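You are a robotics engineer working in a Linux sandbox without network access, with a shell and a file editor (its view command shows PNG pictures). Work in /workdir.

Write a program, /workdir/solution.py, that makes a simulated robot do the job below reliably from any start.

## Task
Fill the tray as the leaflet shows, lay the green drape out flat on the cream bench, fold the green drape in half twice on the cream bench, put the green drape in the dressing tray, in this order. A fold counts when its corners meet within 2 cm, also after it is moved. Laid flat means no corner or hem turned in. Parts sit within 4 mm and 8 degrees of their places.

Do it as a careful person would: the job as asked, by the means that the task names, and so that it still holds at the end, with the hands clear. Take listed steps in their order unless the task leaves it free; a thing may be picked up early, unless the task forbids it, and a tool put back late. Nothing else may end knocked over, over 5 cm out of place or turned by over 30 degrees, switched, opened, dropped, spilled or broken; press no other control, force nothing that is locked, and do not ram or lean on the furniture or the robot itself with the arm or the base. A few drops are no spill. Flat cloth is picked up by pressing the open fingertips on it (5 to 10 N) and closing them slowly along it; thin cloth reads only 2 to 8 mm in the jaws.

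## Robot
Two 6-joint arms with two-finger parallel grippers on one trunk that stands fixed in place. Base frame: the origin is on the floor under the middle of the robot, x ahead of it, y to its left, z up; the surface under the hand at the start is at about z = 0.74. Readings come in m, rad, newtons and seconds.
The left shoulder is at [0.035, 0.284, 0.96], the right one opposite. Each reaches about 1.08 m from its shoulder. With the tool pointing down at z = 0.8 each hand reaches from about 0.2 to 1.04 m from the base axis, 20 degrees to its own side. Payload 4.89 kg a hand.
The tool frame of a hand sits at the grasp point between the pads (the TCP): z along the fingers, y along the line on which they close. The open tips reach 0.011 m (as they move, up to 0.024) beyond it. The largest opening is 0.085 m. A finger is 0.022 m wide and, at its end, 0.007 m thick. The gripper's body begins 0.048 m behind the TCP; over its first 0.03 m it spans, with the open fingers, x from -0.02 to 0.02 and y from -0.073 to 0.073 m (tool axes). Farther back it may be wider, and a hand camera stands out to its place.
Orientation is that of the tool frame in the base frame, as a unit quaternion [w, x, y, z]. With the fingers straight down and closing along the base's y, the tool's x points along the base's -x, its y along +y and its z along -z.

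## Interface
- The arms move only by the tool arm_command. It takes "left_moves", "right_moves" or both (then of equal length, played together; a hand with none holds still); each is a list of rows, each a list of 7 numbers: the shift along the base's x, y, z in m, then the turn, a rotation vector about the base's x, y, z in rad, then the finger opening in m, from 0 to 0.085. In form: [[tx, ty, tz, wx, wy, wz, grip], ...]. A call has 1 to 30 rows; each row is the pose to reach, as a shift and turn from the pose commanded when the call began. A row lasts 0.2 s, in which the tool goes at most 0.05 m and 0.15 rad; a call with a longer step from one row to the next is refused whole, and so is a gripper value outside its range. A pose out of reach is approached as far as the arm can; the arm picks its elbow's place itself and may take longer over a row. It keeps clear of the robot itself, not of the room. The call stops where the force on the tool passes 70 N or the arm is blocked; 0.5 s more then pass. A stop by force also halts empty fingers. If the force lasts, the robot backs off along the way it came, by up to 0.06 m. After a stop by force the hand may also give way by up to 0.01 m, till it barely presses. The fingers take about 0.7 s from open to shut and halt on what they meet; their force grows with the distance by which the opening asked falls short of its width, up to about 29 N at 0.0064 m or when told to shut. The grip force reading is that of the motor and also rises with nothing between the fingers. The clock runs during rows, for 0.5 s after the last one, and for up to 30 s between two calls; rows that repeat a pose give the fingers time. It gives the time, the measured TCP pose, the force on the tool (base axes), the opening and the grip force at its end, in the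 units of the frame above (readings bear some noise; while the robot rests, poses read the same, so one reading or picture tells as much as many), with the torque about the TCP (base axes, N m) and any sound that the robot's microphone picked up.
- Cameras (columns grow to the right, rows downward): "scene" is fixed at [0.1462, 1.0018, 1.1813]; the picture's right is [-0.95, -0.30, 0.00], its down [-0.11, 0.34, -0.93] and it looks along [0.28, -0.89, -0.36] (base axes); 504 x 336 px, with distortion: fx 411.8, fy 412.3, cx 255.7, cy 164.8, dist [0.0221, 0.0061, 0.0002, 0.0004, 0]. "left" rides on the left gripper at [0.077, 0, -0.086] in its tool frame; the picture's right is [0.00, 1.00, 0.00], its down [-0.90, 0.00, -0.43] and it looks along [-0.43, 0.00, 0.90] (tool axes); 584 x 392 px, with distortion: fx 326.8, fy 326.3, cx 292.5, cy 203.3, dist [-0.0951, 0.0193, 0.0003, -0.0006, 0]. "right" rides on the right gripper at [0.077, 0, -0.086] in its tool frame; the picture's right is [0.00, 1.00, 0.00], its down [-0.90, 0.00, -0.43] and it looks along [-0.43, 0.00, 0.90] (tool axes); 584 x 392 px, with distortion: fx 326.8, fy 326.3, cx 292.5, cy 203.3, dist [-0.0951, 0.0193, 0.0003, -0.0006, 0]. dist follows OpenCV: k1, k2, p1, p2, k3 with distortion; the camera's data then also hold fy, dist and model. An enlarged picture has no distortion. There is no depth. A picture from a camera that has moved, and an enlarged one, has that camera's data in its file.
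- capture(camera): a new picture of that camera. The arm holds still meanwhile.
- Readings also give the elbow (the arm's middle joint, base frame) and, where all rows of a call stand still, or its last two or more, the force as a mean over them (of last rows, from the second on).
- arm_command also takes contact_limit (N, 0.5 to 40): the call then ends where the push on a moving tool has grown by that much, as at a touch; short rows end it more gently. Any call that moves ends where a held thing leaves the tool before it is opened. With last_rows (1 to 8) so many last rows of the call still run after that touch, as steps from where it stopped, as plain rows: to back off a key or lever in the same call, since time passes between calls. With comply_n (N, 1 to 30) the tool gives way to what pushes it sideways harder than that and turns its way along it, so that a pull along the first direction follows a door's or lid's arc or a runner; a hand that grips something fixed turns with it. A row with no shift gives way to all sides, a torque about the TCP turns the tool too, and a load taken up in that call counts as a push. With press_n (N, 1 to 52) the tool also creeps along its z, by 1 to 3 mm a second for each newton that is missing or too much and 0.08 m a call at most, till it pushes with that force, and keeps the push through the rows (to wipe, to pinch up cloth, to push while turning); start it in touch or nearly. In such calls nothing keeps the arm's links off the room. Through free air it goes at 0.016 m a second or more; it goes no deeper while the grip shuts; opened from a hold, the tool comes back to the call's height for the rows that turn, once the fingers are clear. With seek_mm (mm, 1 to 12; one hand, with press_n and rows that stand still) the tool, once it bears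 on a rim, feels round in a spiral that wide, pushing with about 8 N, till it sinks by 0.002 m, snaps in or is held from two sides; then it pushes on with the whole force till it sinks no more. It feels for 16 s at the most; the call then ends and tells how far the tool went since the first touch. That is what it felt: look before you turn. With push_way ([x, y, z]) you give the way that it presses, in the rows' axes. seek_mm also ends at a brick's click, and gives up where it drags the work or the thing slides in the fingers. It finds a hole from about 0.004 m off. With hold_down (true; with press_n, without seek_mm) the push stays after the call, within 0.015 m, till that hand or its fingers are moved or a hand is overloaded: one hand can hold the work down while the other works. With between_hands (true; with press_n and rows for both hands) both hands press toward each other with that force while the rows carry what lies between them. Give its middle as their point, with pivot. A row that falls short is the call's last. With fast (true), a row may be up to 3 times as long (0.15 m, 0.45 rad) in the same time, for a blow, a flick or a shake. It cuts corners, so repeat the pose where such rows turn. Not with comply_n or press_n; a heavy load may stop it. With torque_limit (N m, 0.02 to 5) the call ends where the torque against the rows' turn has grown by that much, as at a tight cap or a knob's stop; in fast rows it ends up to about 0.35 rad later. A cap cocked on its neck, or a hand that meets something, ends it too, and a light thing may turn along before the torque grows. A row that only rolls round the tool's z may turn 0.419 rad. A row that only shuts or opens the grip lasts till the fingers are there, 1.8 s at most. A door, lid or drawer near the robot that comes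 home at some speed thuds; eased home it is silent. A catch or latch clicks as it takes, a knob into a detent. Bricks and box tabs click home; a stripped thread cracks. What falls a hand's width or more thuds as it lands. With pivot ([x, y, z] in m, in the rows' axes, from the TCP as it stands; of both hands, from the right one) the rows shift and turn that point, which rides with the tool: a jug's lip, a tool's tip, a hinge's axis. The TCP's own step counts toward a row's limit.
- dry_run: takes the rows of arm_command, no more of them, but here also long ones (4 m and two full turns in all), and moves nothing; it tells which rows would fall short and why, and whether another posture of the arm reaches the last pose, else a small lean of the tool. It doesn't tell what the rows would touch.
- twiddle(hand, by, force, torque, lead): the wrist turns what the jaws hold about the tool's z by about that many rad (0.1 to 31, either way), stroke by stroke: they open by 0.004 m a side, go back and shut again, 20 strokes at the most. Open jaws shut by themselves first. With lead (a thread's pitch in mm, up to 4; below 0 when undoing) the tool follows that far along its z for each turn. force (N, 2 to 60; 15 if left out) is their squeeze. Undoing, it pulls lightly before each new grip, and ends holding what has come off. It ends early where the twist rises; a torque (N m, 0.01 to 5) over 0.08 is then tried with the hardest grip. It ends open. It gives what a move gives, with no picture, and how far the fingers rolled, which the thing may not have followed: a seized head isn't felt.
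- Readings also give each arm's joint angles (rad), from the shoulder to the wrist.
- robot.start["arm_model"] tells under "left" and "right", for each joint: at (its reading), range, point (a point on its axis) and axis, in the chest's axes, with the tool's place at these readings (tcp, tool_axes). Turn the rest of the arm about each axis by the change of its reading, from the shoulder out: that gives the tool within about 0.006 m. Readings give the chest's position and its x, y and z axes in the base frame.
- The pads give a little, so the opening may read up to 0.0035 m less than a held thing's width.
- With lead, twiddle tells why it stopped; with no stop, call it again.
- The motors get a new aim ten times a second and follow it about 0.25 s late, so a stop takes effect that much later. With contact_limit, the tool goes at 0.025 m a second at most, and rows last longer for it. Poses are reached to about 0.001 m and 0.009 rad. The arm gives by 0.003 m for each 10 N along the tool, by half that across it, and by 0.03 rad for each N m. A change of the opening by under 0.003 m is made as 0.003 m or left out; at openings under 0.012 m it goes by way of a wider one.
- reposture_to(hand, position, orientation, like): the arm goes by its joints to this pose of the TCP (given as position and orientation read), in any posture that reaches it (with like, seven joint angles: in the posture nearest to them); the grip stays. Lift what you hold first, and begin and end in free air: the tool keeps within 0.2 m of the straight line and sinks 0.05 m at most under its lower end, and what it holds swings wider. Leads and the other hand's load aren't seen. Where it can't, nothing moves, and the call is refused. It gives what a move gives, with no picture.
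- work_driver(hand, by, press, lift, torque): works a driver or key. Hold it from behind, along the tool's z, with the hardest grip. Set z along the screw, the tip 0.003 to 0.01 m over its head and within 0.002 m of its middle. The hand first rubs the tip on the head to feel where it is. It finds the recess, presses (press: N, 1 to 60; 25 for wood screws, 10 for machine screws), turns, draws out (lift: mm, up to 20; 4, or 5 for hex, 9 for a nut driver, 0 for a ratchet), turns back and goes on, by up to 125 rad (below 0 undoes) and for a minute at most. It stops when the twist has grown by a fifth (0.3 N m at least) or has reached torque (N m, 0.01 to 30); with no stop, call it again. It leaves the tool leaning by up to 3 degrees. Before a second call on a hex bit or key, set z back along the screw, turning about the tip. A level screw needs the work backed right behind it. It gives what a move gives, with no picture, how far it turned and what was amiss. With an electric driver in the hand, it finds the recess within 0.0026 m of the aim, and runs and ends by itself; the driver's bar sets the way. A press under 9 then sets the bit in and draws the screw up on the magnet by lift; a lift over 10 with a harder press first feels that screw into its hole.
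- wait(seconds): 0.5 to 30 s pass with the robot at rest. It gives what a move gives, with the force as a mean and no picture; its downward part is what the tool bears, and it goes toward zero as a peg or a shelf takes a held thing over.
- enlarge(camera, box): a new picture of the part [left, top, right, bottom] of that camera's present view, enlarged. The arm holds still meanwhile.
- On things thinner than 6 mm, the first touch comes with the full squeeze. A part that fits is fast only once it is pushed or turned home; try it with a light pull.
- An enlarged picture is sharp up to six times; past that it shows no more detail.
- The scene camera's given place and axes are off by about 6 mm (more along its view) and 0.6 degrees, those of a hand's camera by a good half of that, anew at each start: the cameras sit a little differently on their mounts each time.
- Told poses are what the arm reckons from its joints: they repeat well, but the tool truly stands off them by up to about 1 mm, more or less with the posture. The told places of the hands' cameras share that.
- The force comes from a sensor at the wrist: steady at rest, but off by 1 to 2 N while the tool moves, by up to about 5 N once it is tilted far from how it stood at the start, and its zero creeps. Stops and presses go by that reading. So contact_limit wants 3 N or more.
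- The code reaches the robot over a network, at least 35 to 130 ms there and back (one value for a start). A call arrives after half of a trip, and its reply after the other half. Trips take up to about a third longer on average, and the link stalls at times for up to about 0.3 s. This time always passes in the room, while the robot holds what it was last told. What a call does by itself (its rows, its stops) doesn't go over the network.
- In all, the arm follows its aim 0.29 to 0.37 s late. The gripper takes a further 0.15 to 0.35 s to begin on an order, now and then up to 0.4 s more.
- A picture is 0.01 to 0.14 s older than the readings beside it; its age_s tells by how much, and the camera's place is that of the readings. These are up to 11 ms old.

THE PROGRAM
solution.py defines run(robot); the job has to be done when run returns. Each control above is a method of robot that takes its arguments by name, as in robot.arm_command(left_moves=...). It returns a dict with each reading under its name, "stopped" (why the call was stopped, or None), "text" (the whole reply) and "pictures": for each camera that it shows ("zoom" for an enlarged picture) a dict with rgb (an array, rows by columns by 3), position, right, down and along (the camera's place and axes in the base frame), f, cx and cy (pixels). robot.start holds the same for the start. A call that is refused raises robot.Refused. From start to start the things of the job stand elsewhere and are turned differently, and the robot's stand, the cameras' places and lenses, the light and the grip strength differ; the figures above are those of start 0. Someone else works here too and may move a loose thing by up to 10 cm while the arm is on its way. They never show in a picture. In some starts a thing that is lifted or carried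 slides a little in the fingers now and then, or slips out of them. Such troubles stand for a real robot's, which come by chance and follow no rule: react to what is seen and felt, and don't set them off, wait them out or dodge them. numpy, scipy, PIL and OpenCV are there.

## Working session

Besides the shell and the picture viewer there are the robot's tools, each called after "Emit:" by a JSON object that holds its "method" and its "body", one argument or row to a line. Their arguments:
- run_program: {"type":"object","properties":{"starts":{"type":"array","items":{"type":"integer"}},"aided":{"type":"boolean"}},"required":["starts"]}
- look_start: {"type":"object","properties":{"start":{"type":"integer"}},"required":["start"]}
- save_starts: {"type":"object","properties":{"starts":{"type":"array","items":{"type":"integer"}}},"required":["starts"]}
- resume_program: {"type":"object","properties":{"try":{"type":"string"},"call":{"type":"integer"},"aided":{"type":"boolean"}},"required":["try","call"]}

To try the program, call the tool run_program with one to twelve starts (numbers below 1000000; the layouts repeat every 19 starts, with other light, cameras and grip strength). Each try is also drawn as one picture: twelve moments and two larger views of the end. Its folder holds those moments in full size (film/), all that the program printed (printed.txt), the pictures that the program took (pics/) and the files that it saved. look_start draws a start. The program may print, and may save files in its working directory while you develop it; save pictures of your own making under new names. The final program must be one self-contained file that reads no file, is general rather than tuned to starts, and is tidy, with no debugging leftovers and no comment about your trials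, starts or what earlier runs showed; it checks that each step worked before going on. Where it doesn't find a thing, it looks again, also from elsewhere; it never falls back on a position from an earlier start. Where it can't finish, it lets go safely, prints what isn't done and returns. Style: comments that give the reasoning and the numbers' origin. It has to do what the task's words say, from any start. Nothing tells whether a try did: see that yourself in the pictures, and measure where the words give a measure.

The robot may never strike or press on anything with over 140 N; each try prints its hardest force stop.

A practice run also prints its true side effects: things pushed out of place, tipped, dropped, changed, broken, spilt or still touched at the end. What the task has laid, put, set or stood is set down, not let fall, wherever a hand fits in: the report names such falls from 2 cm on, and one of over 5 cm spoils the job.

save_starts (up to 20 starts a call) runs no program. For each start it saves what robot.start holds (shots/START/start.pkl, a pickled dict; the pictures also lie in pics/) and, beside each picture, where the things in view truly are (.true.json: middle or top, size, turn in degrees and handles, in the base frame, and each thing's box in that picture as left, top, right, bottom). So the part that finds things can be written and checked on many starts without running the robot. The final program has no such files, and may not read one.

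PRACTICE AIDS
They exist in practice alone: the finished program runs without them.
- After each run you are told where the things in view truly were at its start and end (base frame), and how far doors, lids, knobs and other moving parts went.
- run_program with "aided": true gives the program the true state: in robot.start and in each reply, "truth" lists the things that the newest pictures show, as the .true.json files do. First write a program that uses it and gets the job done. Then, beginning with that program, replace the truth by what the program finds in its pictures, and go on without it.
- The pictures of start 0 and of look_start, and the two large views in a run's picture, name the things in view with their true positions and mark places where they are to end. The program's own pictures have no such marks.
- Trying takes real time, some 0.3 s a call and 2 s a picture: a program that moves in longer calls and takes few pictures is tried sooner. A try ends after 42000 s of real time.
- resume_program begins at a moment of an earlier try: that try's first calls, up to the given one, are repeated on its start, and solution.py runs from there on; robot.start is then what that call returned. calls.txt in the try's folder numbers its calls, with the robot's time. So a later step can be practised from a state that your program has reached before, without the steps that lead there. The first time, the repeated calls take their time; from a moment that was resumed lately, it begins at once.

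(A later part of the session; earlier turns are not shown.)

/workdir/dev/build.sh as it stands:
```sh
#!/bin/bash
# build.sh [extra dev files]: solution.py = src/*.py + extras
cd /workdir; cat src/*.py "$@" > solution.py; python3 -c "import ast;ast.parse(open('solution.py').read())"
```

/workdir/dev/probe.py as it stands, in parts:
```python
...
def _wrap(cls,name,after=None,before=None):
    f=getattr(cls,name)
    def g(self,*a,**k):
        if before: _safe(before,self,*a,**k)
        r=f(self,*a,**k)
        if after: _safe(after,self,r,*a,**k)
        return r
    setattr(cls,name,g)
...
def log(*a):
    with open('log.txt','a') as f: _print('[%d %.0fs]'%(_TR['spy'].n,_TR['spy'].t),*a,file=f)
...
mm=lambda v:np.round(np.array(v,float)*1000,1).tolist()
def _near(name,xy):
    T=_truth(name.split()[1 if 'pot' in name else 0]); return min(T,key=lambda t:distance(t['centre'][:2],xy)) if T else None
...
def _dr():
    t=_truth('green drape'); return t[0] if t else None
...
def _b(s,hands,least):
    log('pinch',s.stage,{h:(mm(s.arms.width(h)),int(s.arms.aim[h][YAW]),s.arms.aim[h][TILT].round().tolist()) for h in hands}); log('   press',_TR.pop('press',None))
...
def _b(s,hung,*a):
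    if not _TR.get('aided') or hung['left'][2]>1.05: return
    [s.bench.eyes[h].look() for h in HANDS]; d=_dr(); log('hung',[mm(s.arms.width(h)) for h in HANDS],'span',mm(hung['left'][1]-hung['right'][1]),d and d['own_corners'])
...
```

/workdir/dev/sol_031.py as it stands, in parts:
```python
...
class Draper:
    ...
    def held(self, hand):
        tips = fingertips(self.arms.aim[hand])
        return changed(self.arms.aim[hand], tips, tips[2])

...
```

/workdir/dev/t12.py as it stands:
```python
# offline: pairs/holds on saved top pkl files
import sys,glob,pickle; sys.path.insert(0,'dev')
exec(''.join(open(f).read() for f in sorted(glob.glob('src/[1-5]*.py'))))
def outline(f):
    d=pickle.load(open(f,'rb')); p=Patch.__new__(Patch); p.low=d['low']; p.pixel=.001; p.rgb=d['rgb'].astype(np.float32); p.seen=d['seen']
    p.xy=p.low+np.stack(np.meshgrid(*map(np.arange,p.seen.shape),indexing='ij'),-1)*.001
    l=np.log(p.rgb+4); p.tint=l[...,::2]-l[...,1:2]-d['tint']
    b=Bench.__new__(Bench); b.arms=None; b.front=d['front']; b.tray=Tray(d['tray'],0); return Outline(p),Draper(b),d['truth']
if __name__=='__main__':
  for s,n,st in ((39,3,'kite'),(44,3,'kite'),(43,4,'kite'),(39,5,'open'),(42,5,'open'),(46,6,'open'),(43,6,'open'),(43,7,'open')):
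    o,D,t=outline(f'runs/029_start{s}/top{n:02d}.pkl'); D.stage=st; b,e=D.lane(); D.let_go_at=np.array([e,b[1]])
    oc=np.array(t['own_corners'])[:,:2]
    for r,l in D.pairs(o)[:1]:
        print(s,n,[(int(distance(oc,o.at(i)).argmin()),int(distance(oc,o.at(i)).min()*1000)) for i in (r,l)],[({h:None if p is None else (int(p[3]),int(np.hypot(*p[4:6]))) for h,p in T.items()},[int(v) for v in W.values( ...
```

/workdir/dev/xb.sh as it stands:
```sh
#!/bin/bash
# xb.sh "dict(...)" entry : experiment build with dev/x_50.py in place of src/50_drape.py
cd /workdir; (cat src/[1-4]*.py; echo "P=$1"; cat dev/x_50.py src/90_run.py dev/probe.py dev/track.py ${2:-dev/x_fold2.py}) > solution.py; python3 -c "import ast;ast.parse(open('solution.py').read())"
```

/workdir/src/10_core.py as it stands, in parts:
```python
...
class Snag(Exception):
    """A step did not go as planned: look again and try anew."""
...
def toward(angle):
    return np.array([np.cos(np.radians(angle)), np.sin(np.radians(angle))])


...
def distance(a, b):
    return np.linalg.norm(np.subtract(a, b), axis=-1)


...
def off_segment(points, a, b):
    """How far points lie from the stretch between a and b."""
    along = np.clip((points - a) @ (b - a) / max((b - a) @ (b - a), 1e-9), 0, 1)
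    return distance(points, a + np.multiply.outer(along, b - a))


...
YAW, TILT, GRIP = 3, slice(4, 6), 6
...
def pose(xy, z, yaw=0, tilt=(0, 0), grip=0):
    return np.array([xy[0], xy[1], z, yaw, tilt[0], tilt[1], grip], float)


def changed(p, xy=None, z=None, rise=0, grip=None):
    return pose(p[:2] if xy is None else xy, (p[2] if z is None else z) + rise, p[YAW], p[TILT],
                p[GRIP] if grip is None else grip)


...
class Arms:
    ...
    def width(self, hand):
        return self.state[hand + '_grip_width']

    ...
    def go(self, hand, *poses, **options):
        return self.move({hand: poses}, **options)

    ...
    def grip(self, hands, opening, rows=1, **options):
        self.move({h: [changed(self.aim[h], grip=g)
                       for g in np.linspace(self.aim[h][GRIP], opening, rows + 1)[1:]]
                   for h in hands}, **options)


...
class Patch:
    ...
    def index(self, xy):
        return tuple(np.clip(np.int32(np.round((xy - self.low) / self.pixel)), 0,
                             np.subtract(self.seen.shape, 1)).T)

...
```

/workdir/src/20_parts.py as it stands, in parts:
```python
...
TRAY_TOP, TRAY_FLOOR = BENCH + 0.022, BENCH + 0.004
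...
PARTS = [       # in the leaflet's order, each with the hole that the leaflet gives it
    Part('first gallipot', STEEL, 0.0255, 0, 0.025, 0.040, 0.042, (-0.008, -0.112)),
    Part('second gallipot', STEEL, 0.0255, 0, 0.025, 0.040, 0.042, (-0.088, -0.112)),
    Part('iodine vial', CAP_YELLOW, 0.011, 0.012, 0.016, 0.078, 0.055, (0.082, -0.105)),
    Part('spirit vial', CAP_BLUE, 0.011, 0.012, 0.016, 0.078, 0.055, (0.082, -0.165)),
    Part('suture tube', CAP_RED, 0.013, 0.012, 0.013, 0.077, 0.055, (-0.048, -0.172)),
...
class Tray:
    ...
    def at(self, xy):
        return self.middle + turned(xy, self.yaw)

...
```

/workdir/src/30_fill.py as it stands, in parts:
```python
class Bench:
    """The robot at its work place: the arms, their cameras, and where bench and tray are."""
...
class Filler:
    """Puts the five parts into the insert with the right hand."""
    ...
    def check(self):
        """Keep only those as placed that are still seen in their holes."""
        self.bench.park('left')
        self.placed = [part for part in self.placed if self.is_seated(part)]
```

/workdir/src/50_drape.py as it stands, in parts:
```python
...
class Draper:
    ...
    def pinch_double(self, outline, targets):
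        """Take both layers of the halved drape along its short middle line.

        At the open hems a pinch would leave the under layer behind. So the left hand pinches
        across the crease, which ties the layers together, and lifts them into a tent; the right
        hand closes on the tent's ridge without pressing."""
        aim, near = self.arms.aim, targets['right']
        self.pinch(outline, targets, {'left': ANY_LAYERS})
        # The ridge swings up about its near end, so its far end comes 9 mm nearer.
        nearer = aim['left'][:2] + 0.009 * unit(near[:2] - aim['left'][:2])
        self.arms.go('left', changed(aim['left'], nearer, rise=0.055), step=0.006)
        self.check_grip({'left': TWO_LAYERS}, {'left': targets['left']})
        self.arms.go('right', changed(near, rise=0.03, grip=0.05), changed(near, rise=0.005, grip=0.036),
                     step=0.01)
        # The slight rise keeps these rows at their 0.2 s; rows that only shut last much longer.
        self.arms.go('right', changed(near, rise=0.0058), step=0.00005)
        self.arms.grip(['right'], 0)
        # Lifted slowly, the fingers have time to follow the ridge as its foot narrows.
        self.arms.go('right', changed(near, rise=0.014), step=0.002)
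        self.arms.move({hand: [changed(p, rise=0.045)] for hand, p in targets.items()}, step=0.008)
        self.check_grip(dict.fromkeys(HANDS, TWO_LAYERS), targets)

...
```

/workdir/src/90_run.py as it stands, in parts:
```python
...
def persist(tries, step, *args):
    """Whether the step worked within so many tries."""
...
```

```bash
cd /workdir; cat dev/probe.py dev/track.py dev/batchA.py dev/x_tent.py dev/xs.sh dev/rounds.py
```

```text
# ================= dev probe (not part of the final program)
import time as _time
_T0=_time.time(); _TR={}
def _truth(name): return [t for t in _TR.get('last',[]) if name in t['name']]
def _safe(f,*a,**k):
    try: f(*a,**k)
    except Exception as e: log('probe error',repr(e))
def _wrap(cls,name,after=None,before=None):
    f=getattr(cls,name)
    def g(self,*a,**k):
        if before: _safe(before,self,*a,**k)
        r=f(self,*a,**k)
        if after: _safe(after,self,r,*a,**k)
        return r
    setattr(cls,name,g)
class _Spy:
    def __init__(s,r): s._r=r; s.n=0; s.start=r.start; s.Refused=r.Refused; _TR['last']=r.start.get('truth',[]); _TR['spy']=s; s.t=0
    def __getattr__(s,k):
        f=getattr(s._r,k)
        def g(**a):
            o=f(**a); s.n+=1; s.t=o.get('time',s.t)
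            if k=='capture' and 'truth' in o: _TR['last']=o['truth']
            if k=='arm_command' and o['stopped'] and 'as much as' not in o['stopped']: log('STOP',o['stopped'][:110],o['left_grip_width'],o['right_grip_width'])
            if k=='arm_command' and 'out of reach' in o['text']: log('SHORT',[l[:230] for l in o['text'].split('\n') if 'out of reach' in l])
            if k=='arm_command' and 'press_n' in a: _TR.setdefault('press',[]).append([(h[0],round(o[h+'_ft_force'][2],1),round(o[h+'_position'][2]*1000-740,1),round(o[h+'_grip_width']*1000,1)) for h in HANDS if h+'_moves' in a])
            if k=='dry_run' and 'short' in o['text']: log('dry',o['text'][:130])
            return o
        return g
def log(*a):
    with open('log.txt','a') as f: _print('[%d %.0fs]'%(_TR['spy'].n,_TR['spy'].t),*a,file=f)
_print=print
def print(*a): log('>>',*a)
_run=run
def run(robot):
    try: _run(_Spy(robot))
    except Exception as e:
        import traceback; log(traceback.format_exc()); _print('CRASH',repr(e)[:100])
    finally: log('END t',_TR['spy'].t,'real',int(_time.time()-_T0))
mm=lambda v:np.round(np.array(v,float)*1000,1).tolist()
def _near(name,xy):
    T=_truth(name.split()[1 if 'pot' in name else 0]); return min(T,key=lambda t:distance(t['centre'][:2],xy)) if T else None
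def _a(s,r): log('tray',s.tray.middle.round(4),round(s.tray.yaw,2),'front',round(s.front,3),'mount',np.degrees(s.eyes['right'].mount[:3]).round(2),mm(s.eyes['right'].mount[3:]))
_wrap(Bench,'get_bearings',_a)
def _a(s,r,part,xy):
    p=np.array(s.arms.state['right_position']); t=_near(part.name,p[:2]); log('picked',part.name,'err',t and mm(p[:2]-t['centre'][:2]),s.arms.width('right'),'yaw',s.arms.aim['right'][3].round())
_wrap(Filler,'pick',_a)
_wrap(Filler,'lower',lambda s,r,part,xy,g:log('lowered',mm(r),'off',mm(s.arms.state['right_position'][:2]-xy),'vs tray',mm(xy-s.bench.tray.at(part.hole))))
def _a(s,r,pic,part,hole):
    t=_near(part.name,hole); log('seated',r,t and (mm(t['centre'][:2]-hole),t['centre'][2],t['tilt']))
_wrap(Filler,'seated',_a)
def _dr():
    t=_truth('green drape'); return t[0] if t else None
def _pairs(c):
    c=np.array(c); D=sorted(distance(c[i],c[j]) for i in range(4) for j in range(i)); return [int(d*1000) for d in D]
def _a(s,o):
    d=_dr(); _TR['n']=_TR.get('n',0)+1; f=s.bench.front; y=s.bench.tray.middle[1]
    im=o.patch.rgb[:,:,::-1].astype(np.uint8).copy()
    if s.stage in ('kite','open'):
        for pr in s.pairs(o)[:1]:
            for i,col in zip(pr,((0,255,255),(255,255,0))): cv2.circle(im,tuple(int(v) for v in o.patch.index(o.at(i))[::-1]),9,col,2)
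    import pickle; pickle.dump(dict(rgb=o.patch.rgb.astype(np.uint8),seen=o.patch.seen,low=o.patch.low,tint=s.bench.eyes['left'].bench_tint,front=f,tray=s.bench.tray.middle,truth=d),open('top%02d.pkl'%_TR['n'],'wb'))
    im=cv2.resize(im[30:600,(0 if o.middle[1]<y+.2 else 390):][::-1,::-1][:,-730:],None,fx=.5,fy=.5,interpolation=cv2.INTER_AREA)
    y0=y-.25+(0 if o.middle[1]<y+.2 else .39)+.73
    if d:
        for k,c in enumerate(d['own_corners']):
            q=(int((y0-c[1])*500),int((f+.52-c[0])*500)); cv2.circle(im,q,1,(0,0,255),-1); cv2.putText(im,str(k),(q[0]+3,q[1]-3),0,0.4,(0,0,255))
    cv2.imwrite('top%02d_%d.png'%(_TR['n'],_TR['spy'].n),im)
    log('VIEW',_TR['n'],s.stage,'area %.2f'%(o.area/SIDE**2),'sides',[int(v*1000) for v in o.sides()],'flaw',int(o.flaw()*1000),'shear',round(o.shear()*1000,1),d and ('open',d['lies_open'],'dist',_pairs(d['own_corners'])))
_wrap(Draper,'view',_a)
_wrap(Draper,'learn_left_camera',lambda s,r:log('left mount',np.degrees(s.bench.eyes['left'].mount[:3]).round(2),mm(s.bench.eyes['left'].mount[3:])))
def _b(s,hands,least):
    log('pinch',s.stage,{h:(mm(s.arms.width(h)),int(s.arms.aim[h][YAW]),s.arms.aim[h][TILT].round().tolist()) for h in hands}); log('   press',_TR.pop('press',None))
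_wrap(Draper,'check_grip',None,_b)
def _b(s,hung,*a):
    if not _TR.get('aided') or hung['left'][2]>1.05: return
    [s.bench.eyes[h].look() for h in HANDS]; d=_dr(); log('hung',[mm(s.arms.width(h)) for h in HANDS],'span',mm(hung['left'][1]-hung['right'][1]),d and d['own_corners'])
_wrap(Draper,'draw_on',None,_b)
_wrap(Bench,'__init__',lambda s,r,robot:_TR.update(aided='truth' in robot.start))

_wrap(Draper,'clearance',lambda s,r,f:log('clearance',mm(r),_dr() and mm(min(c[2] for c in _dr()['own_corners'])-BENCH)))
def _a(s,r,t,*a):
    if not r: log('  not possible',{h:(None if q is None else q[:6].round(2).tolist()) for h,q in t.items()})
_wrap(Draper,'possible',_a)



# ---- dev: follow the true corners through folds and packing; take close-ups
import pickle as _pk
def _corners(s,tag):
    if not _TR.get('aided'): return
    for h in HANDS:
        _TR['last']=[]; s.bench.eyes[h].look()
        if _dr(): break
    else:
        s.arms.robot.capture(camera='scene')
    d=_dr(); log('TRACK',tag,d and d['own_corners'],[mm(s.arms.width(h)) for h in HANDS],[at_tips(s.arms.aim[h])[:3].round(4).tolist() for h in HANDS])
def _mode(name):
    f=getattr(Draper,name)
    def g(s,*a,**k):
        _TR['mode']=name
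        try: return f(s,*a,**k)
        finally: _TR['mode']=None
    setattr(Draper,name,g)
for _n in ('fold_across','fold_along','pack'): _mode(_n)
_on=lambda:_TR.get('mode')
_wrap(Draper,'level',lambda s,r,*a:_on() and _corners(s,_on()+' down'))
_wrap(Draper,'check_grip',None,lambda s,*a:_on() and _corners(s,_on()+' shut'))
_wrap(Draper,'hang',lambda s,r,*a:_on() and _corners(s,_on()+' hung'))
_wrap(Draper,'release',None,lambda s,*a:_on() and _corners(s,_on()+' laid'))
def _closeups(s,o):
    if s.stage not in ('quartered','packed') or o.area>.3*SIDE**2 or globals().get('P',{}).get('noclose'): return
    eye=s.bench.eyes['right']; s.bench.park('left'); box=o.box(); out=[]; c=box[0]; z=BENCH+.008
    def zoom(pic,xy,half):
        u=pic.pixels(xy,z); k=half*pic.shot['f']/np.linalg.norm(np.append(xy,z)-pic.shot['position'])
        b=[max(0,int(u[0]-1.5*k)),max(0,int(u[1]-k)),min(584,int(u[0]+1.5*k)),min(392,int(u[1]+k))]
        return s.arms.robot.enlarge(camera='right',box=b)['pictures']['zoom']
    for name,xy,h,yaw,pitch in (('top',box.mean(0)-[.01,0],.29,0,-22),('diag',c-.09*toward(55),.15,55,10),('low',c-.15*toward(55),.16,55,3)):
        try: pic=eye.look_from(xy,BENCH+h,yaw,pitch)
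        except Snag as e: log('closeup',e); continue
        out.append((name,pic.shot,zoom(pic,c+.015,.045)))
    _pk.dump(dict(stage=s.stage,views=out,truth=_dr(),mount=eye.mount,tint=eye.bench_tint,box=box,tray=s.bench.tray.middle,front=s.bench.front),open('close%02d.pkl'%_TR['n'],'wb'))
_wrap(Draper,'view',_closeups)


ROUNDS=28
def _a(s,o):
    if s.stage=='packed': s.stage='heap'
_wrap(Draper,'view',_a)


def _snap(d,tag):
    S=_TR.setdefault('snap',[]); a=d.arms; ims=[]
    ims.append(cv2.resize(a.robot.enlarge(camera='right',box=[292-120,150,292+120,310])['pictures']['zoom']['rgb'][:,:,::-1],(360,240),interpolation=cv2.INTER_AREA)[::-1,::-1])
    txt='%s %s'%(tag,[mm(a.width(h)) for h in HANDS]); log('STEP',txt,'tips',[round(1000*(at_tips(a.aim[h])[2]-BENCH),1) for h in HANDS],_cs(d))
    im=np.vstack(ims).astype(float); im=np.clip(im*110/max(np.percentile(im[...,1],50),1),0,255).astype(np.uint8).copy(); cv2.putText(im,txt,(3,14),0,.42,(0,0,255)); S.append(im)
    T=S+[S[0]*0]*(-len(S)%5); cv2.imwrite('steps.png',np.vstack([np.hstack(T[i:i+5]) for i in range(0,len(T),5)]))
def _cs(d):
    for h in HANDS:
        _TR['last']=[]; d.bench.eyes[h].look()
        if _dr(): break
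    else: return None
    c=np.array(_dr()['own_corners'])
    if 'order' not in _TR:
        o=np.argsort(-c[:,1]); _TR['order']=sorted(o[:2],key=lambda i:-c[i,2])+sorted(o[2:],key=lambda i:-c[i,2])
    return dict(zip(('T1','B1','T2','B2'),np.round((c[_TR['order']]-[0,0,BENCH])*1000).astype(int).tolist())),'D',int(1000*max(distance(p,q) for p in c for q in c))
def _run(robot):
    bench = Bench(robot)
    bench.tray=Tray(np.array([0.7252,-0.2243]),-0.71); bench.front=front=0.449
    bench.eyes['left'].mount=np.r_[np.radians([-0.12,-0.17,-0.03]),np.array([2.0,-1.3,-0.3])/1000]
    d = Draper(bench); d.stage='halved'; a=d.arms; aim=a.aim; d.still_there=lambda *k:True
    log('STEP',P); outline=d.view(); log('STEP start',_cs(d))
    near, far = outline.middle_line(0, 3, 1, 2); along=unit(far-near)
    near=near+P.get('aim',0)*turned(along,90); far=far+P.get('aim2',0)*turned(along,90); log('STEP mid',mm(near),mm(far))
    T={'left':d.pinch_pose('left',far-P.get('il',.016)*along,heading(along),-12),'right':d.pinch_pose('right',near+P.get('ir',.016)*along,heading(along),12)}
    H=HANDS
    for st in P['steps'].split():
        k,v=st[0],[float(x)/1000 for x in st[1:].rstrip('!').split(',') if x]
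        if k in 'LRB': H={'L':['left'],'R':['right'],'B':HANDS}[k]
        if k=='w': a.move({h:q[:2]+[changed(q[1],rise=-.02)] for h,q in d.approach(T,v[0]).items()})
        if k=='d':
            if H==['right']: d.approach=lambda t,o,f=d.approach:{h:[changed(q[1],rise=-.02),changed(q[1],rise=-.02),q[2]] for h,q in f(t,o).items()}
            d.touch_down(outline,{h:T[h] for h in H},v[0],v[1]*1000)
        if k=='g': a.go('right',changed(T['right'],rise=v[1],grip=v[0]),step=.01)
        if k=='c': a.grip(H,v[0],rows=int(v[1]*1000),**d.press)
        if k=='s': a.grip(H,0)
        if k=='u': a.move({h:[changed(aim[h],rise=v[0])] for h in H},step=v[1])
        if k=='a':
            s=_TR.setdefault('s0',aim['left'].copy()); z=v[0]; a.go('left',changed(s,s[:2]-along*(.18-np.sqrt(.18**2-z*z))*v[1]*1000,rise=z),step=.006)
        if k=='e': a.move({h:[changed(aim[h],T[h][:2],T[h][2]+v[0])] for h in HANDS},step=v[1])
        if k=='o': a.grip(H,v[0],rows=int(v[1]*1000))
        if k=='p': d.press['press_n']=v[0]*1000; a.move({h:[aim[h]]*int(v[1]*1000) for h in H},**d.press)
        if k=='h': hung=d.hang(d.lane()[0],SIDE/2)
        if k=='l':
            lead=v[0] if v else 0; end=front+.21
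            d.carry({h:[changed(p,(x+lead*(h=='left'),p[1]),BENCH+z+lead*up*(h=='left')) for x,z,up in ((front-.025,.2,1),(front-.025,.06,1),(front+.04,.04,.5),(end-.03,.03,0),(end,.014,0))] for h,p in hung.items()}); d.release(HANDS)
        if k=='v': d.stage='quartered'; d.view()
        if st.endswith('!'): _snap(d,st[:-1])
        elif k in 'hl': log('STEP',k,[mm(a.width(h)) for h in HANDS],_cs(d))
#!/bin/bash
cd /workdir; (cat src/*.py; echo "P=$1"; cat dev/probe.py ${2:-dev/x_steps.py}) > solution.py; python3 -c "import ast;ast.parse(open('solution.py').read())"
# rounds.py glob [from]: compact per-round summary
import sys,glob,re
frm=int(sys.argv[2]) if len(sys.argv)>2 else 0
for d in sorted([d for p in sys.argv[1].split(',') for d in glob.glob(f'/workdir/runs/{p}')],key=lambda d:int(d.split('start')[1])):
    out=d.split('start')[1]+':'
    for l in open(d+'/log.txt'):
        m=re.search(r"VIEW (\d+) (\w+) area ([\d.]+) sides (\[.*?\]) flaw (\d+(?: shear [-\d.]+)?)(?:.*dist', (\[.*?\]))?",l)
        if m:
            n,st,a,sd,fl,ds=m.groups(); a=float(a)
            if int(n)<max(frm,2): continue
            if st in('halved','quartered','packed') or a>.93:
                ds=eval(ds) if ds else []
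                out+=f"\n   {n} {st[:4]} {a:.2f} {sd.replace(' ','')} f{fl.replace(' shear ',' s')} d{str(ds[:2] if st=='halved' else ds[-1:] if st!='open' else ds[:4]).replace(' ','')}"
            else: out+=f" | {n}{st[0]} {a:.2f}"
        elif re.search(r'\] pinch',l): out+=' p'+','.join(re.findall(r"': \(([\d.-]+)",l))
        elif '>>' in l: out+=' >'+l.split('>>')[1].strip().replace('Trying again: ','')[:34]
        elif 'SHORT' in l: out+=' SHORT'
        elif 'Error' in l: out+=' '+l.strip()[:80]
        elif 'END' in l: out+=' '+l.split('] ')[1].strip()
    print(out)
```

```bash
cd /workdir; ls runs | tail -30; for d in runs/059* runs/061* runs/062*; do echo $d; grep -a STEP $d/log.txt | cut -c1-260; done; nproc; free -g
```

```text
051_start112
051_start113
051_start114
051_start117
051_start119
051_start120
051_start121
051_start123
051_start125
051_start129
052_start89
053_start89
054_start89
055_start89
056_start89
057_start89
058_start89
059_start89
060_start89
061_start89
062_start89
063_start89
064_start130
064_start131
064_start132
064_start133
064_start134
064_start135
064_start136
064_start137
runs/059_start89
[0 0s] STEP {'aim': -0.001, 'ir': 0.027, 'steps': 'w50 L d46,9 c0,12 s a55,1 R g36,4! o16,4! o0,4 s! u9,2 e45,8! h l'}
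[4 534s] STEP start ({'T1': [482, 437, 2], 'B1': [485, 442, 1], 'T2': [485, 44, 2], 'B2': [490, 46, 1]}, 'D', 398)
[4 534s] STEP mid [481.0, 241.8] [672.7, 243.9]
[16 562s] STEP g36,4 [4.4, 36.4] tips [np.float64(53.7), np.float64(4.0)] ({'T1': [503, 425, 2], 'B1': [506, 431, 1], 'T2': [505, 56, 2], 'B2': [510, 59, 1]}, 'D', 375)
[19 578s] STEP o16,4 [4.4, 15.6] tips [np.float64(53.7), np.float64(4.0)] ({'T1': [497, 413, 2], 'B1': [500, 418, 1], 'T2': [501, 67, 2], 'B2': [506, 68, 1]}, 'D', 351)
[23 586s] STEP s [4.4, 4.0] tips [np.float64(53.7), np.float64(4.0)] ({'T1': [492, 403, 2], 'B1': [494, 408, 1], 'T2': [494, 76, 2], 'B2': [500, 77, 1]}, 'D', 332)
[27 590s] STEP e45,8 [4.4, 4.0] tips [np.float64(45.0), np.float64(44.5)] ({'T1': [485, 392, 2], 'B1': [488, 397, 1], 'T2': [484, 88, 2], 'B2': [489, 88, 1]}, 'D', 309)
[29 594s] STEP h [4.0, 4.0] ({'T1': [386, 48, 74], 'B1': [391, 30, 71], 'T2': [412, 32, 74], 'B2': [403, 30, 70]}, 'D', 30)
[35 602s] STEP l [50.0, 50.4] ({'T1': [510, 19, 5], 'B1': [511, 16, 3], 'T2': [522, 16, 1], 'B2': [512, 20, 2]}, 'D', 13)
runs/061_start89
[0 0s] STEP {'aim': -0.005, 'aim2': -0.004, 'ir': 0.025, 'steps': 'w50 L d46,9 c0,12 s a55,1 R g36,5! o0,8 s! u9,2 e45,8 h l13 v'}
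[4 534s] STEP start ({'T1': [482, 437, 2], 'B1': [485, 442, 1], 'T2': [485, 44, 2], 'B2': [490, 46, 1]}, 'D', 398)
[4 534s] STEP mid [481.0, 237.8] [672.7, 240.3]
[14 553s] STEP g36,5 [4.8, 36.4] tips [np.float64(53.2), np.float64(5.0)] ({'T1': [504, 423, 2], 'B1': [507, 429, 1], 'T2': [503, 52, 2], 'B2': [508, 54, 1]}, 'D', 377)
[18 581s] STEP s [4.0, 4.0] tips [np.float64(53.2), np.float64(5.0)] ({'T1': [492, 398, 2], 'B1': [495, 403, 1], 'T2': [493, 73, 1], 'B2': [499, 72, 1]}, 'D', 331)
[22 589s] STEP h [4.0, 4.0] ({'T1': [397, 50, 73], 'B1': [413, 31, 69], 'T2': [433, 31, 74], 'B2': [415, 27, 70]}, 'D', 40)
[26 597s] STEP l [50.0, 50.0] ({'T1': [500, 33, 5], 'B1': [500, 31, 3], 'T2': [512, 27, 1], 'B2': [501, 34, 1]}, 'D', 14)
runs/062_start89
[0 0s] STEP {'aim': 0.003, 'aim2': 0.003, 'il': 0.007, 'ir': 0.023, 'steps': 'w50 L d46,9 c0,12 s! a55,1 R g36,5! o0,8 s! u9,2 e45,8 h l13'}
[4 534s] STEP start ({'T1': [482, 437, 2], 'B1': [485, 442, 1], 'T2': [485, 44, 2], 'B2': [490, 46, 1]}, 'D', 398)
[4 534s] STEP mid [481.0, 245.8] [672.6, 246.9]
[12 549s] STEP s [3.6, 50.4] tips [np.float64(2.3), np.float64(30.0)] ({'T1': [498, 434, 2], 'B1': [500, 439, 1], 'T2': [500, 48, 2], 'B2': [504, 50, 1]}, 'D', 391)
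[16 554s] STEP g36,5 [3.6, 36.0] tips [np.float64(54.0), np.float64(5.0)] ({'T1': [504, 431, 2], 'B1': [507, 436, 1], 'T2': [510, 54, 2], 'B2': [515, 57, 1]}, 'D', 382)
[20 577s] STEP s [3.6, 3.6] tips [np.float64(54.0), np.float64(5.0)] ({'T1': [498, 412, 2], 'B1': [502, 421, 1], 'T2': [505, 66, 2], 'B2': [510, 67, 1]}, 'D', 355)
[24 584s] STEP h [3.6, 3.6] ({'T1': [402, 56, 70], 'B1': [434, 45, 54], 'T2': [446, 42, 61], 'B2': [432, 47, 53]}, 'D', 47)
[28 592s] STEP l [50.4, 50.4] ({'T1': [495, 39, 5], 'B1': [486, 42, 3], 'T2': [495, 43, 1], 'B2': [488, 48, 1]}, 'D', 12)
2
               total        used        free      shared  buff/cache   available
Mem:               3           0           3           0           0           3
Swap:              0           0           0
```

```bash
cd /workdir; cat dev/t13.py; cat dev/x_drop.py; cat dev/t27.py; cat runs/062*/calls.txt | tail -40 | cut -c1-200
```

```text
# mock robot: catches Python errors in the cloth moves
exec(open('dev/t12.py').read().split("if __name__")[0])
class Mock(Arms):
    def __init__(s): s.aim={'left':pose((.5,.5),1.05,grip=.08),'right':pose((.5,-.3),1.05,grip=.08)}; s.rows=0; s.maxlean=0
    def width(s,h): return .005
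    def load(s,h): return np.zeros((2,3))
    def can(s,paths):
        try: s._rows(paths,.3,.8); return True
        except Snag: return False
    def move(s,paths,step=.045,hold=None,**o):
        R=s._rows(paths,step); s.rows+=len(R); s.maxlean=max(s.maxlean,np.hypot(R[...,4],R[...,5]).max())
        for i,h in enumerate(paths): s.aim[h]=R[-1,i].copy()
def setup(f,st):
    o,D,t=outline(f); D.stage=st; D.arms=D.bench.arms=Mock(); D.still_there=lambda *a:True; D.clearance=lambda f:.15; b,e=D.lane(); D.let_go_at=np.array([e,b[1]]); return o,D
if __name__=='__main__':
  for s,n,st,fn in ((43,2,'heap','lay_kite'),(44,2,'heap','lay_kite'),(43,4,'kite','lay_by_two'),(43,6,'open','lay_by_two'),(43,7,'open','lay_by_two'),(43,8,'open','fold_across'),(43,11,'open','fold_along'),(43,13,'open','pack')):
    o,D=setup(f'runs/029_start{s}/top{n:02d}.pkl',st); r=getattr(D,fn)(o); print(s,n,fn,r,D.stage,D.arms.rows,int(D.arms.maxlean),{h:a.round(2).tolist() for h,a in D.arms.aim.items()})

def _run(robot):
    import pickle
    bench=Bench(robot); bench.get_bearings(); F=Filler(bench); a=bench.arms; eye=bench.eyes['right']
    rng=np.random.default_rng(int(abs(robot.start['right_position'][0])*1e5)); out=[]
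    for part in PARTS:
      try:
        before=bench.survey(); T0=[t for t in _TR['last'] if 'centre' in t]
        home=F.locate(part); F.pick(part,home); hole=bench.tray.at(part.hole)
        s=a.aim['right']; t=rng.uniform(.1,.8); xy=home+(hole-home)*t+rng.normal(0,.02,2)+[0,.02]; yaw=rng.uniform(-100,120); z=TRAY_TOP+.02+part.grasp
        xy[0]=max(xy[0],bench.front+.09)
        p=pose(xy,z,yaw,-rng.uniform(35,60)*toward(yaw))
        a.go('right',changed(s,z=.9),changed(p,z=.9),p); a.grip(['right'],.07); a.rise(['right'],.92)
        after=bench.survey(); key=part.name.split()[1 if 'pot' in part.name else 0]
        T=[t for t in _truth(key) if all(distance(t['centre'],o['centre'])>.005 for o in T0 if key in o['name'])]
        if not T: log('lost',part.name); continue
        t=T[0]; c=np.array(t['centre'][:2]); log('fell',part.name,t)
        views=[eye.look_from(c+rng.normal(0,.008,2),BENCH+.28,0,-15).shot]
        if 'pot' in part.name:
            for yaw in (-120,-60,0,60,120):
                try: views.append(eye.look_from(c-.1*toward(yaw),BENCH+.21,yaw,0).shot)
                except Snag as e: log(e)
        out.append(dict(part=part.name,before=before.shot,after=after.shot,views=views,truth=t,home=home,mount=eye.mount,tint=eye.bench_tint,tray=(bench.tray.middle,bench.tray.yaw),front=bench.front))
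        pickle.dump(out,open('drops.pkl','wb'))
      except Snag as e: log('snag',part.name,e); a.grip(['right'],.07)
exec(open('dev/t25.py').read().split("if __name__")[0])
for d in drops():
    c=np.array(d['truth']['centre']); tr=d['T']; P=d['P']; a,b=d['pic'](d['after']),d['pic'](d['before']); box=(d['front']-.04,tr.middle[1]-.42),(d['front']+.42,tr.middle[1]+.6)
    F=find_stray(a,P,*box,BENCH,.002)
    p,q=[Patch(k,*box,BENCH+P.radius,.002) for k in (a,b)]; both=p.seen&q.seen
    r=np.log((p.rgb+4)/(q.rgb+4)); ch=gaussian_filter(np.abs(r-np.median(r[both],0)).mean(-1)*both,7)
    L=sorted([(s+3*min(ch[p.index(xy)],.2),ch[p.index(xy)],distance(xy,c[:2]),distance(xy,d['home'])) for s,xy,h in F],reverse=True)
    print(d['id'],[(round(float(s),2),round(float(k),2),int(e*1000))+(('H',) if h<.04 else ()) for s,k,e,h in L[:4]])
271 513.1 s arm_command
272 514.1 s arm_command
273 517.8 s arm_command
274 517.9 s capture
275 517.9 s capture
276 522.1 s arm_command
277 524.2 s arm_command
278 525.3 s arm_command
279 526.2 s arm_command
280 529.4 s arm_command
281 532.5 s arm_command
282 532.5 s capture
283 533.5 s arm_command
284 534.4 s arm_command
285 534.5 s capture
286 534.7 s capture
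287 538.9 s arm_command
288 540.4 s arm_command
289 542.7 s arm_command
290 544.4 s arm_command
291 548.4 s arm_command
292 549.3 s arm_command
293 549.3 s enlarge
294 549.4 s capture
295 552.1 s arm_command
296 553.5 s arm_command
297 553.5 s enlarge
298 553.6 s capture
299 575.8 s arm_command
300 576.7 s arm_command
301 576.8 s enlarge
302 576.8 s capture
303 578.6 s arm_command
304 580.1 s arm_command
305 584.5 s arm_command
306 584.5 s capture
307 588.8 s arm_command
308 590.9 s arm_command
309 592.0 s arm_command
310 592.1 s capture
```

```bash
cd /workdir; python3 - <<'E'
import re
p='src/50_drape.py'; s=open(p).read()
s=s.replace("""        self.arms.go('right', changed(near, rise=0.0058), step=0.00005)""","""        self.arms.go('right', changed(near, rise=0.006), step=0.0001)""")
open(p,'w').write(s)
p='dev/probe.py'; s=open(p).read()
a=s.index("def _a(s,r,part,xy):\n    p=np.array"); b=s.index("def _dr():")
s=s[:a]+'''def _a(s,r,part,*a):
    p=np.array(s.arms.state['right_position']); t=_near(part.name,p[:2]); log('picked',part.name,'err',t and mm(p[:2]-t['centre'][:2]),s.arms.width('right'),'yaw',s.arms.aim['right'][3].round())
_wrap(Filler,'pick',_a)
_wrap(Filler,'lower',lambda s,r,z:log('lowered',mm(r)))
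_fa=find_alike
def find_alike(*a):
    r=_fa(*a); _TR['alike']=r; return r
def _a(s,r,part):
    hole=s.bench.tray.at(part.hole); t=_near(part.name,hole)
    log('seated',part.name,r,[(round(float(m),2),int(1000*distance(xy,hole)),h) for m,xy,h in _TR['alike'][:3]],t and (mm(t['centre'][:2]-hole),t['centre'][2],t['tilt']))
_wrap(Filler,'is_seated',_a)
def _a(s,r,part,xy):
    t=_near(part.name,xy); log('inspect',part.name,mm(xy),r and (mm(r[0]),r[1]),[(round(float(m),2),int(1000*distance(q,xy)),h) for m,q,h in _TR['alike'][:3]],t and (mm(t['centre']),t['tilt']))
_wrap(Filler,'inspect',_a)
_wrap(Filler,'stand_up',lambda s,r,*a:log('stood up'))
'''+s[b:]
s=s.replace("def _b(s,hands,least):","def _b(s,hands,low=None):")
s=s[:s.index("def _b(s,hung,*a):")]+s[s.index("_wrap(Bench,'__init__'"):]
open(p,'w').write(s)
E
cat > dev/x_slip.py <<'E'


# ---- dev: fill only, with the fingers opening by themselves in mid-carry
_carry=Filler.carry; _dropped=set()
def _c(s,xy,yaw=0):
    part=s.held[0]; rng=_TR['rng']
    if part.name in _TR['victims'] and part.name not in _dropped:
        _dropped.add(part.name); a=s.arms; start=a.aim['right']
        z=TRAY_TOP+.02+part.grasp; t=rng.uniform(.1,.9); mid=start[:2]+(xy-start[:2])*t
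        tops=[top for other,top in s.others if off_segment(other,start[:2],xy)<.07]; z=max(tops+[TRAY_TOP])+.02+part.grasp
        tilt=rng.choice([0,35,45])*toward(start[YAW])*-1
        a.go('right',changed(start,z=z),pose(mid,z,start[YAW],tilt)); a.grip(['right'],.075); a.grip(['right'],0.075); log('DROPPED',part.name,round(t,2),tilt.round())
        a.go('right',pose(mid,z+.06,start[YAW],grip=.075)); a.grip(['right'],0)
        raise Snag('the load slipped out of the fingers')
    return _carry(s,xy,yaw)
Filler.carry=_c
def _run(robot):
    _TR['rng']=rng=np.random.default_rng(int(abs(robot.start['right_position'][0])*1e5))
    _TR['victims']=[PARTS[i].name for i in rng.choice(5,2,replace=False)]
    bench=Bench(robot); persist(4,bench.get_bearings); filler=Filler(bench)
    for part in PARTS:
        if not persist(5,filler.place,part): log('FAILED',part.name); persist(2,filler.put_back)
    filler.check(); log('PLACED',len(filler.placed))
E
cat dev/t12.py | head -30; dev/build.sh dev/probe.py dev/x_slip.py
```

```text
# offline: pairs/holds on saved top pkl files
import sys,glob,pickle; sys.path.insert(0,'dev')
exec(''.join(open(f).read() for f in sorted(glob.glob('src/[1-5]*.py'))))
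def outline(f):
    d=pickle.load(open(f,'rb')); p=Patch.__new__(Patch); p.low=d['low']; p.pixel=.001; p.rgb=d['rgb'].astype(np.float32); p.seen=d['seen']
    p.xy=p.low+np.stack(np.meshgrid(*map(np.arange,p.seen.shape),indexing='ij'),-1)*.001
    l=np.log(p.rgb+4); p.tint=l[...,::2]-l[...,1:2]-d['tint']
    b=Bench.__new__(Bench); b.arms=None; b.front=d['front']; b.tray=Tray(d['tray'],0); return Outline(p),Draper(b),d['truth']
if __name__=='__main__':
  for s,n,st in ((39,3,'kite'),(44,3,'kite'),(43,4,'kite'),(39,5,'open'),(42,5,'open'),(46,6,'open'),(43,6,'open'),(43,7,'open')):
    o,D,t=outline(f'runs/029_start{s}/top{n:02d}.pkl'); D.stage=st; b,e=D.lane(); D.let_go_at=np.array([e,b[1]])
    oc=np.array(t['own_corners'])[:,:2]
    for r,l in D.pairs(o)[:1]:
        print(s,n,[(int(distance(oc,o.at(i)).argmin()),int(distance(oc,o.at(i)).min()*1000)) for i in (r,l)],[({h:None if p is None else (int(p[3]),int(np.hypot(*p[4:6]))) for h,p in T.items()},[int(v) for v in W.values()]) for T,W in D.holds(o,r,l)][:2])
```

```bash
cd /workdir; sed -i 's/def width(s,h): return .005/def width(s,h): return .0025 if getattr(s,"thin",0) else .005/; s/D.clearance=lambda f:.15;/D.clearance=lambda f:.15; D.arms.thin=st=="kite"; D.bench.find_tray=lambda:None;/' dev/t13.py; ls runs/029_start43/*.pkl | head -20; python3 dev/t13.py 2>&1 | cut -c1-250
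```

```text
runs/029_start43/top01.pkl
runs/029_start43/top02.pkl
runs/029_start43/top03.pkl
runs/029_start43/top04.pkl
runs/029_start43/top05.pkl
runs/029_start43/top06.pkl
runs/029_start43/top07.pkl
runs/029_start43/top08.pkl
runs/029_start43/top09.pkl
runs/029_start43/top10.pkl
runs/029_start43/top11.pkl
runs/029_start43/top12.pkl
runs/029_start43/top13.pkl
runs/029_start43/top14.pkl
43 2 lay_kite None kite 105 16 {'left': [0.93, 0.43, 0.84, -122.0, 0.0, 0.0, 0.05], 'right': [0.5, -0.3, 1.05, 0.0, 0.0, 0.0, 0.08]}
44 2 lay_kite None kite 99 0 {'left': [0.73, 0.53, 0.84, -122.0, 0.0, 0.0, 0.05], 'right': [0.5, -0.3, 1.05, 0.0, 0.0, 0.0, 0.08]}
43 4 lay_by_two True open 148 20 {'left': [0.94, 0.35, 0.85, 90.0, 0.0, -12.0, 0.05], 'right': [0.94, -0.02, 0.85, 90.0, 10.9, 17.03, 0.05]}
43 6 lay_by_two True open 118 28 {'left': [0.94, 0.33, 0.85, 45.0, 17.68, 17.68, 0.05], 'right': [0.93, -0.01, 0.85, 0.0, 14.5, 6.77, 0.05]}
43 7 lay_by_two True open 119 31 {'left': [0.93, 0.34, 0.85, 20.0, 27.25, 9.92, 0.05], 'right': [0.93, -0.01, 0.85, 0.0, 14.5, 6.77, 0.05]}
43 8 fold_across None halved 80 0 {'left': [0.77, 0.34, 0.84, -90.0, 0.0, 0.0, 0.05], 'right': [0.77, -0.01, 0.84, 90.0, 0.0, 0.0, 0.05]}
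43 11 fold_along None quartered 117 12 {'left': [0.77, 0.13, 0.85, 90.0, 0.0, -12.0, 0.05], 'right': [0.76, -0.01, 0.85, 90.0, -0.0, 12.0, 0.05]}
43 13 pack None packed 84 26 {'left': [0.89, -0.14, 0.85, -90.0, 22.39, -13.42, 0.06], 'right': [0.89, -0.29, 0.85, 90.0, 2.49, -0.0, 0.06]}
```

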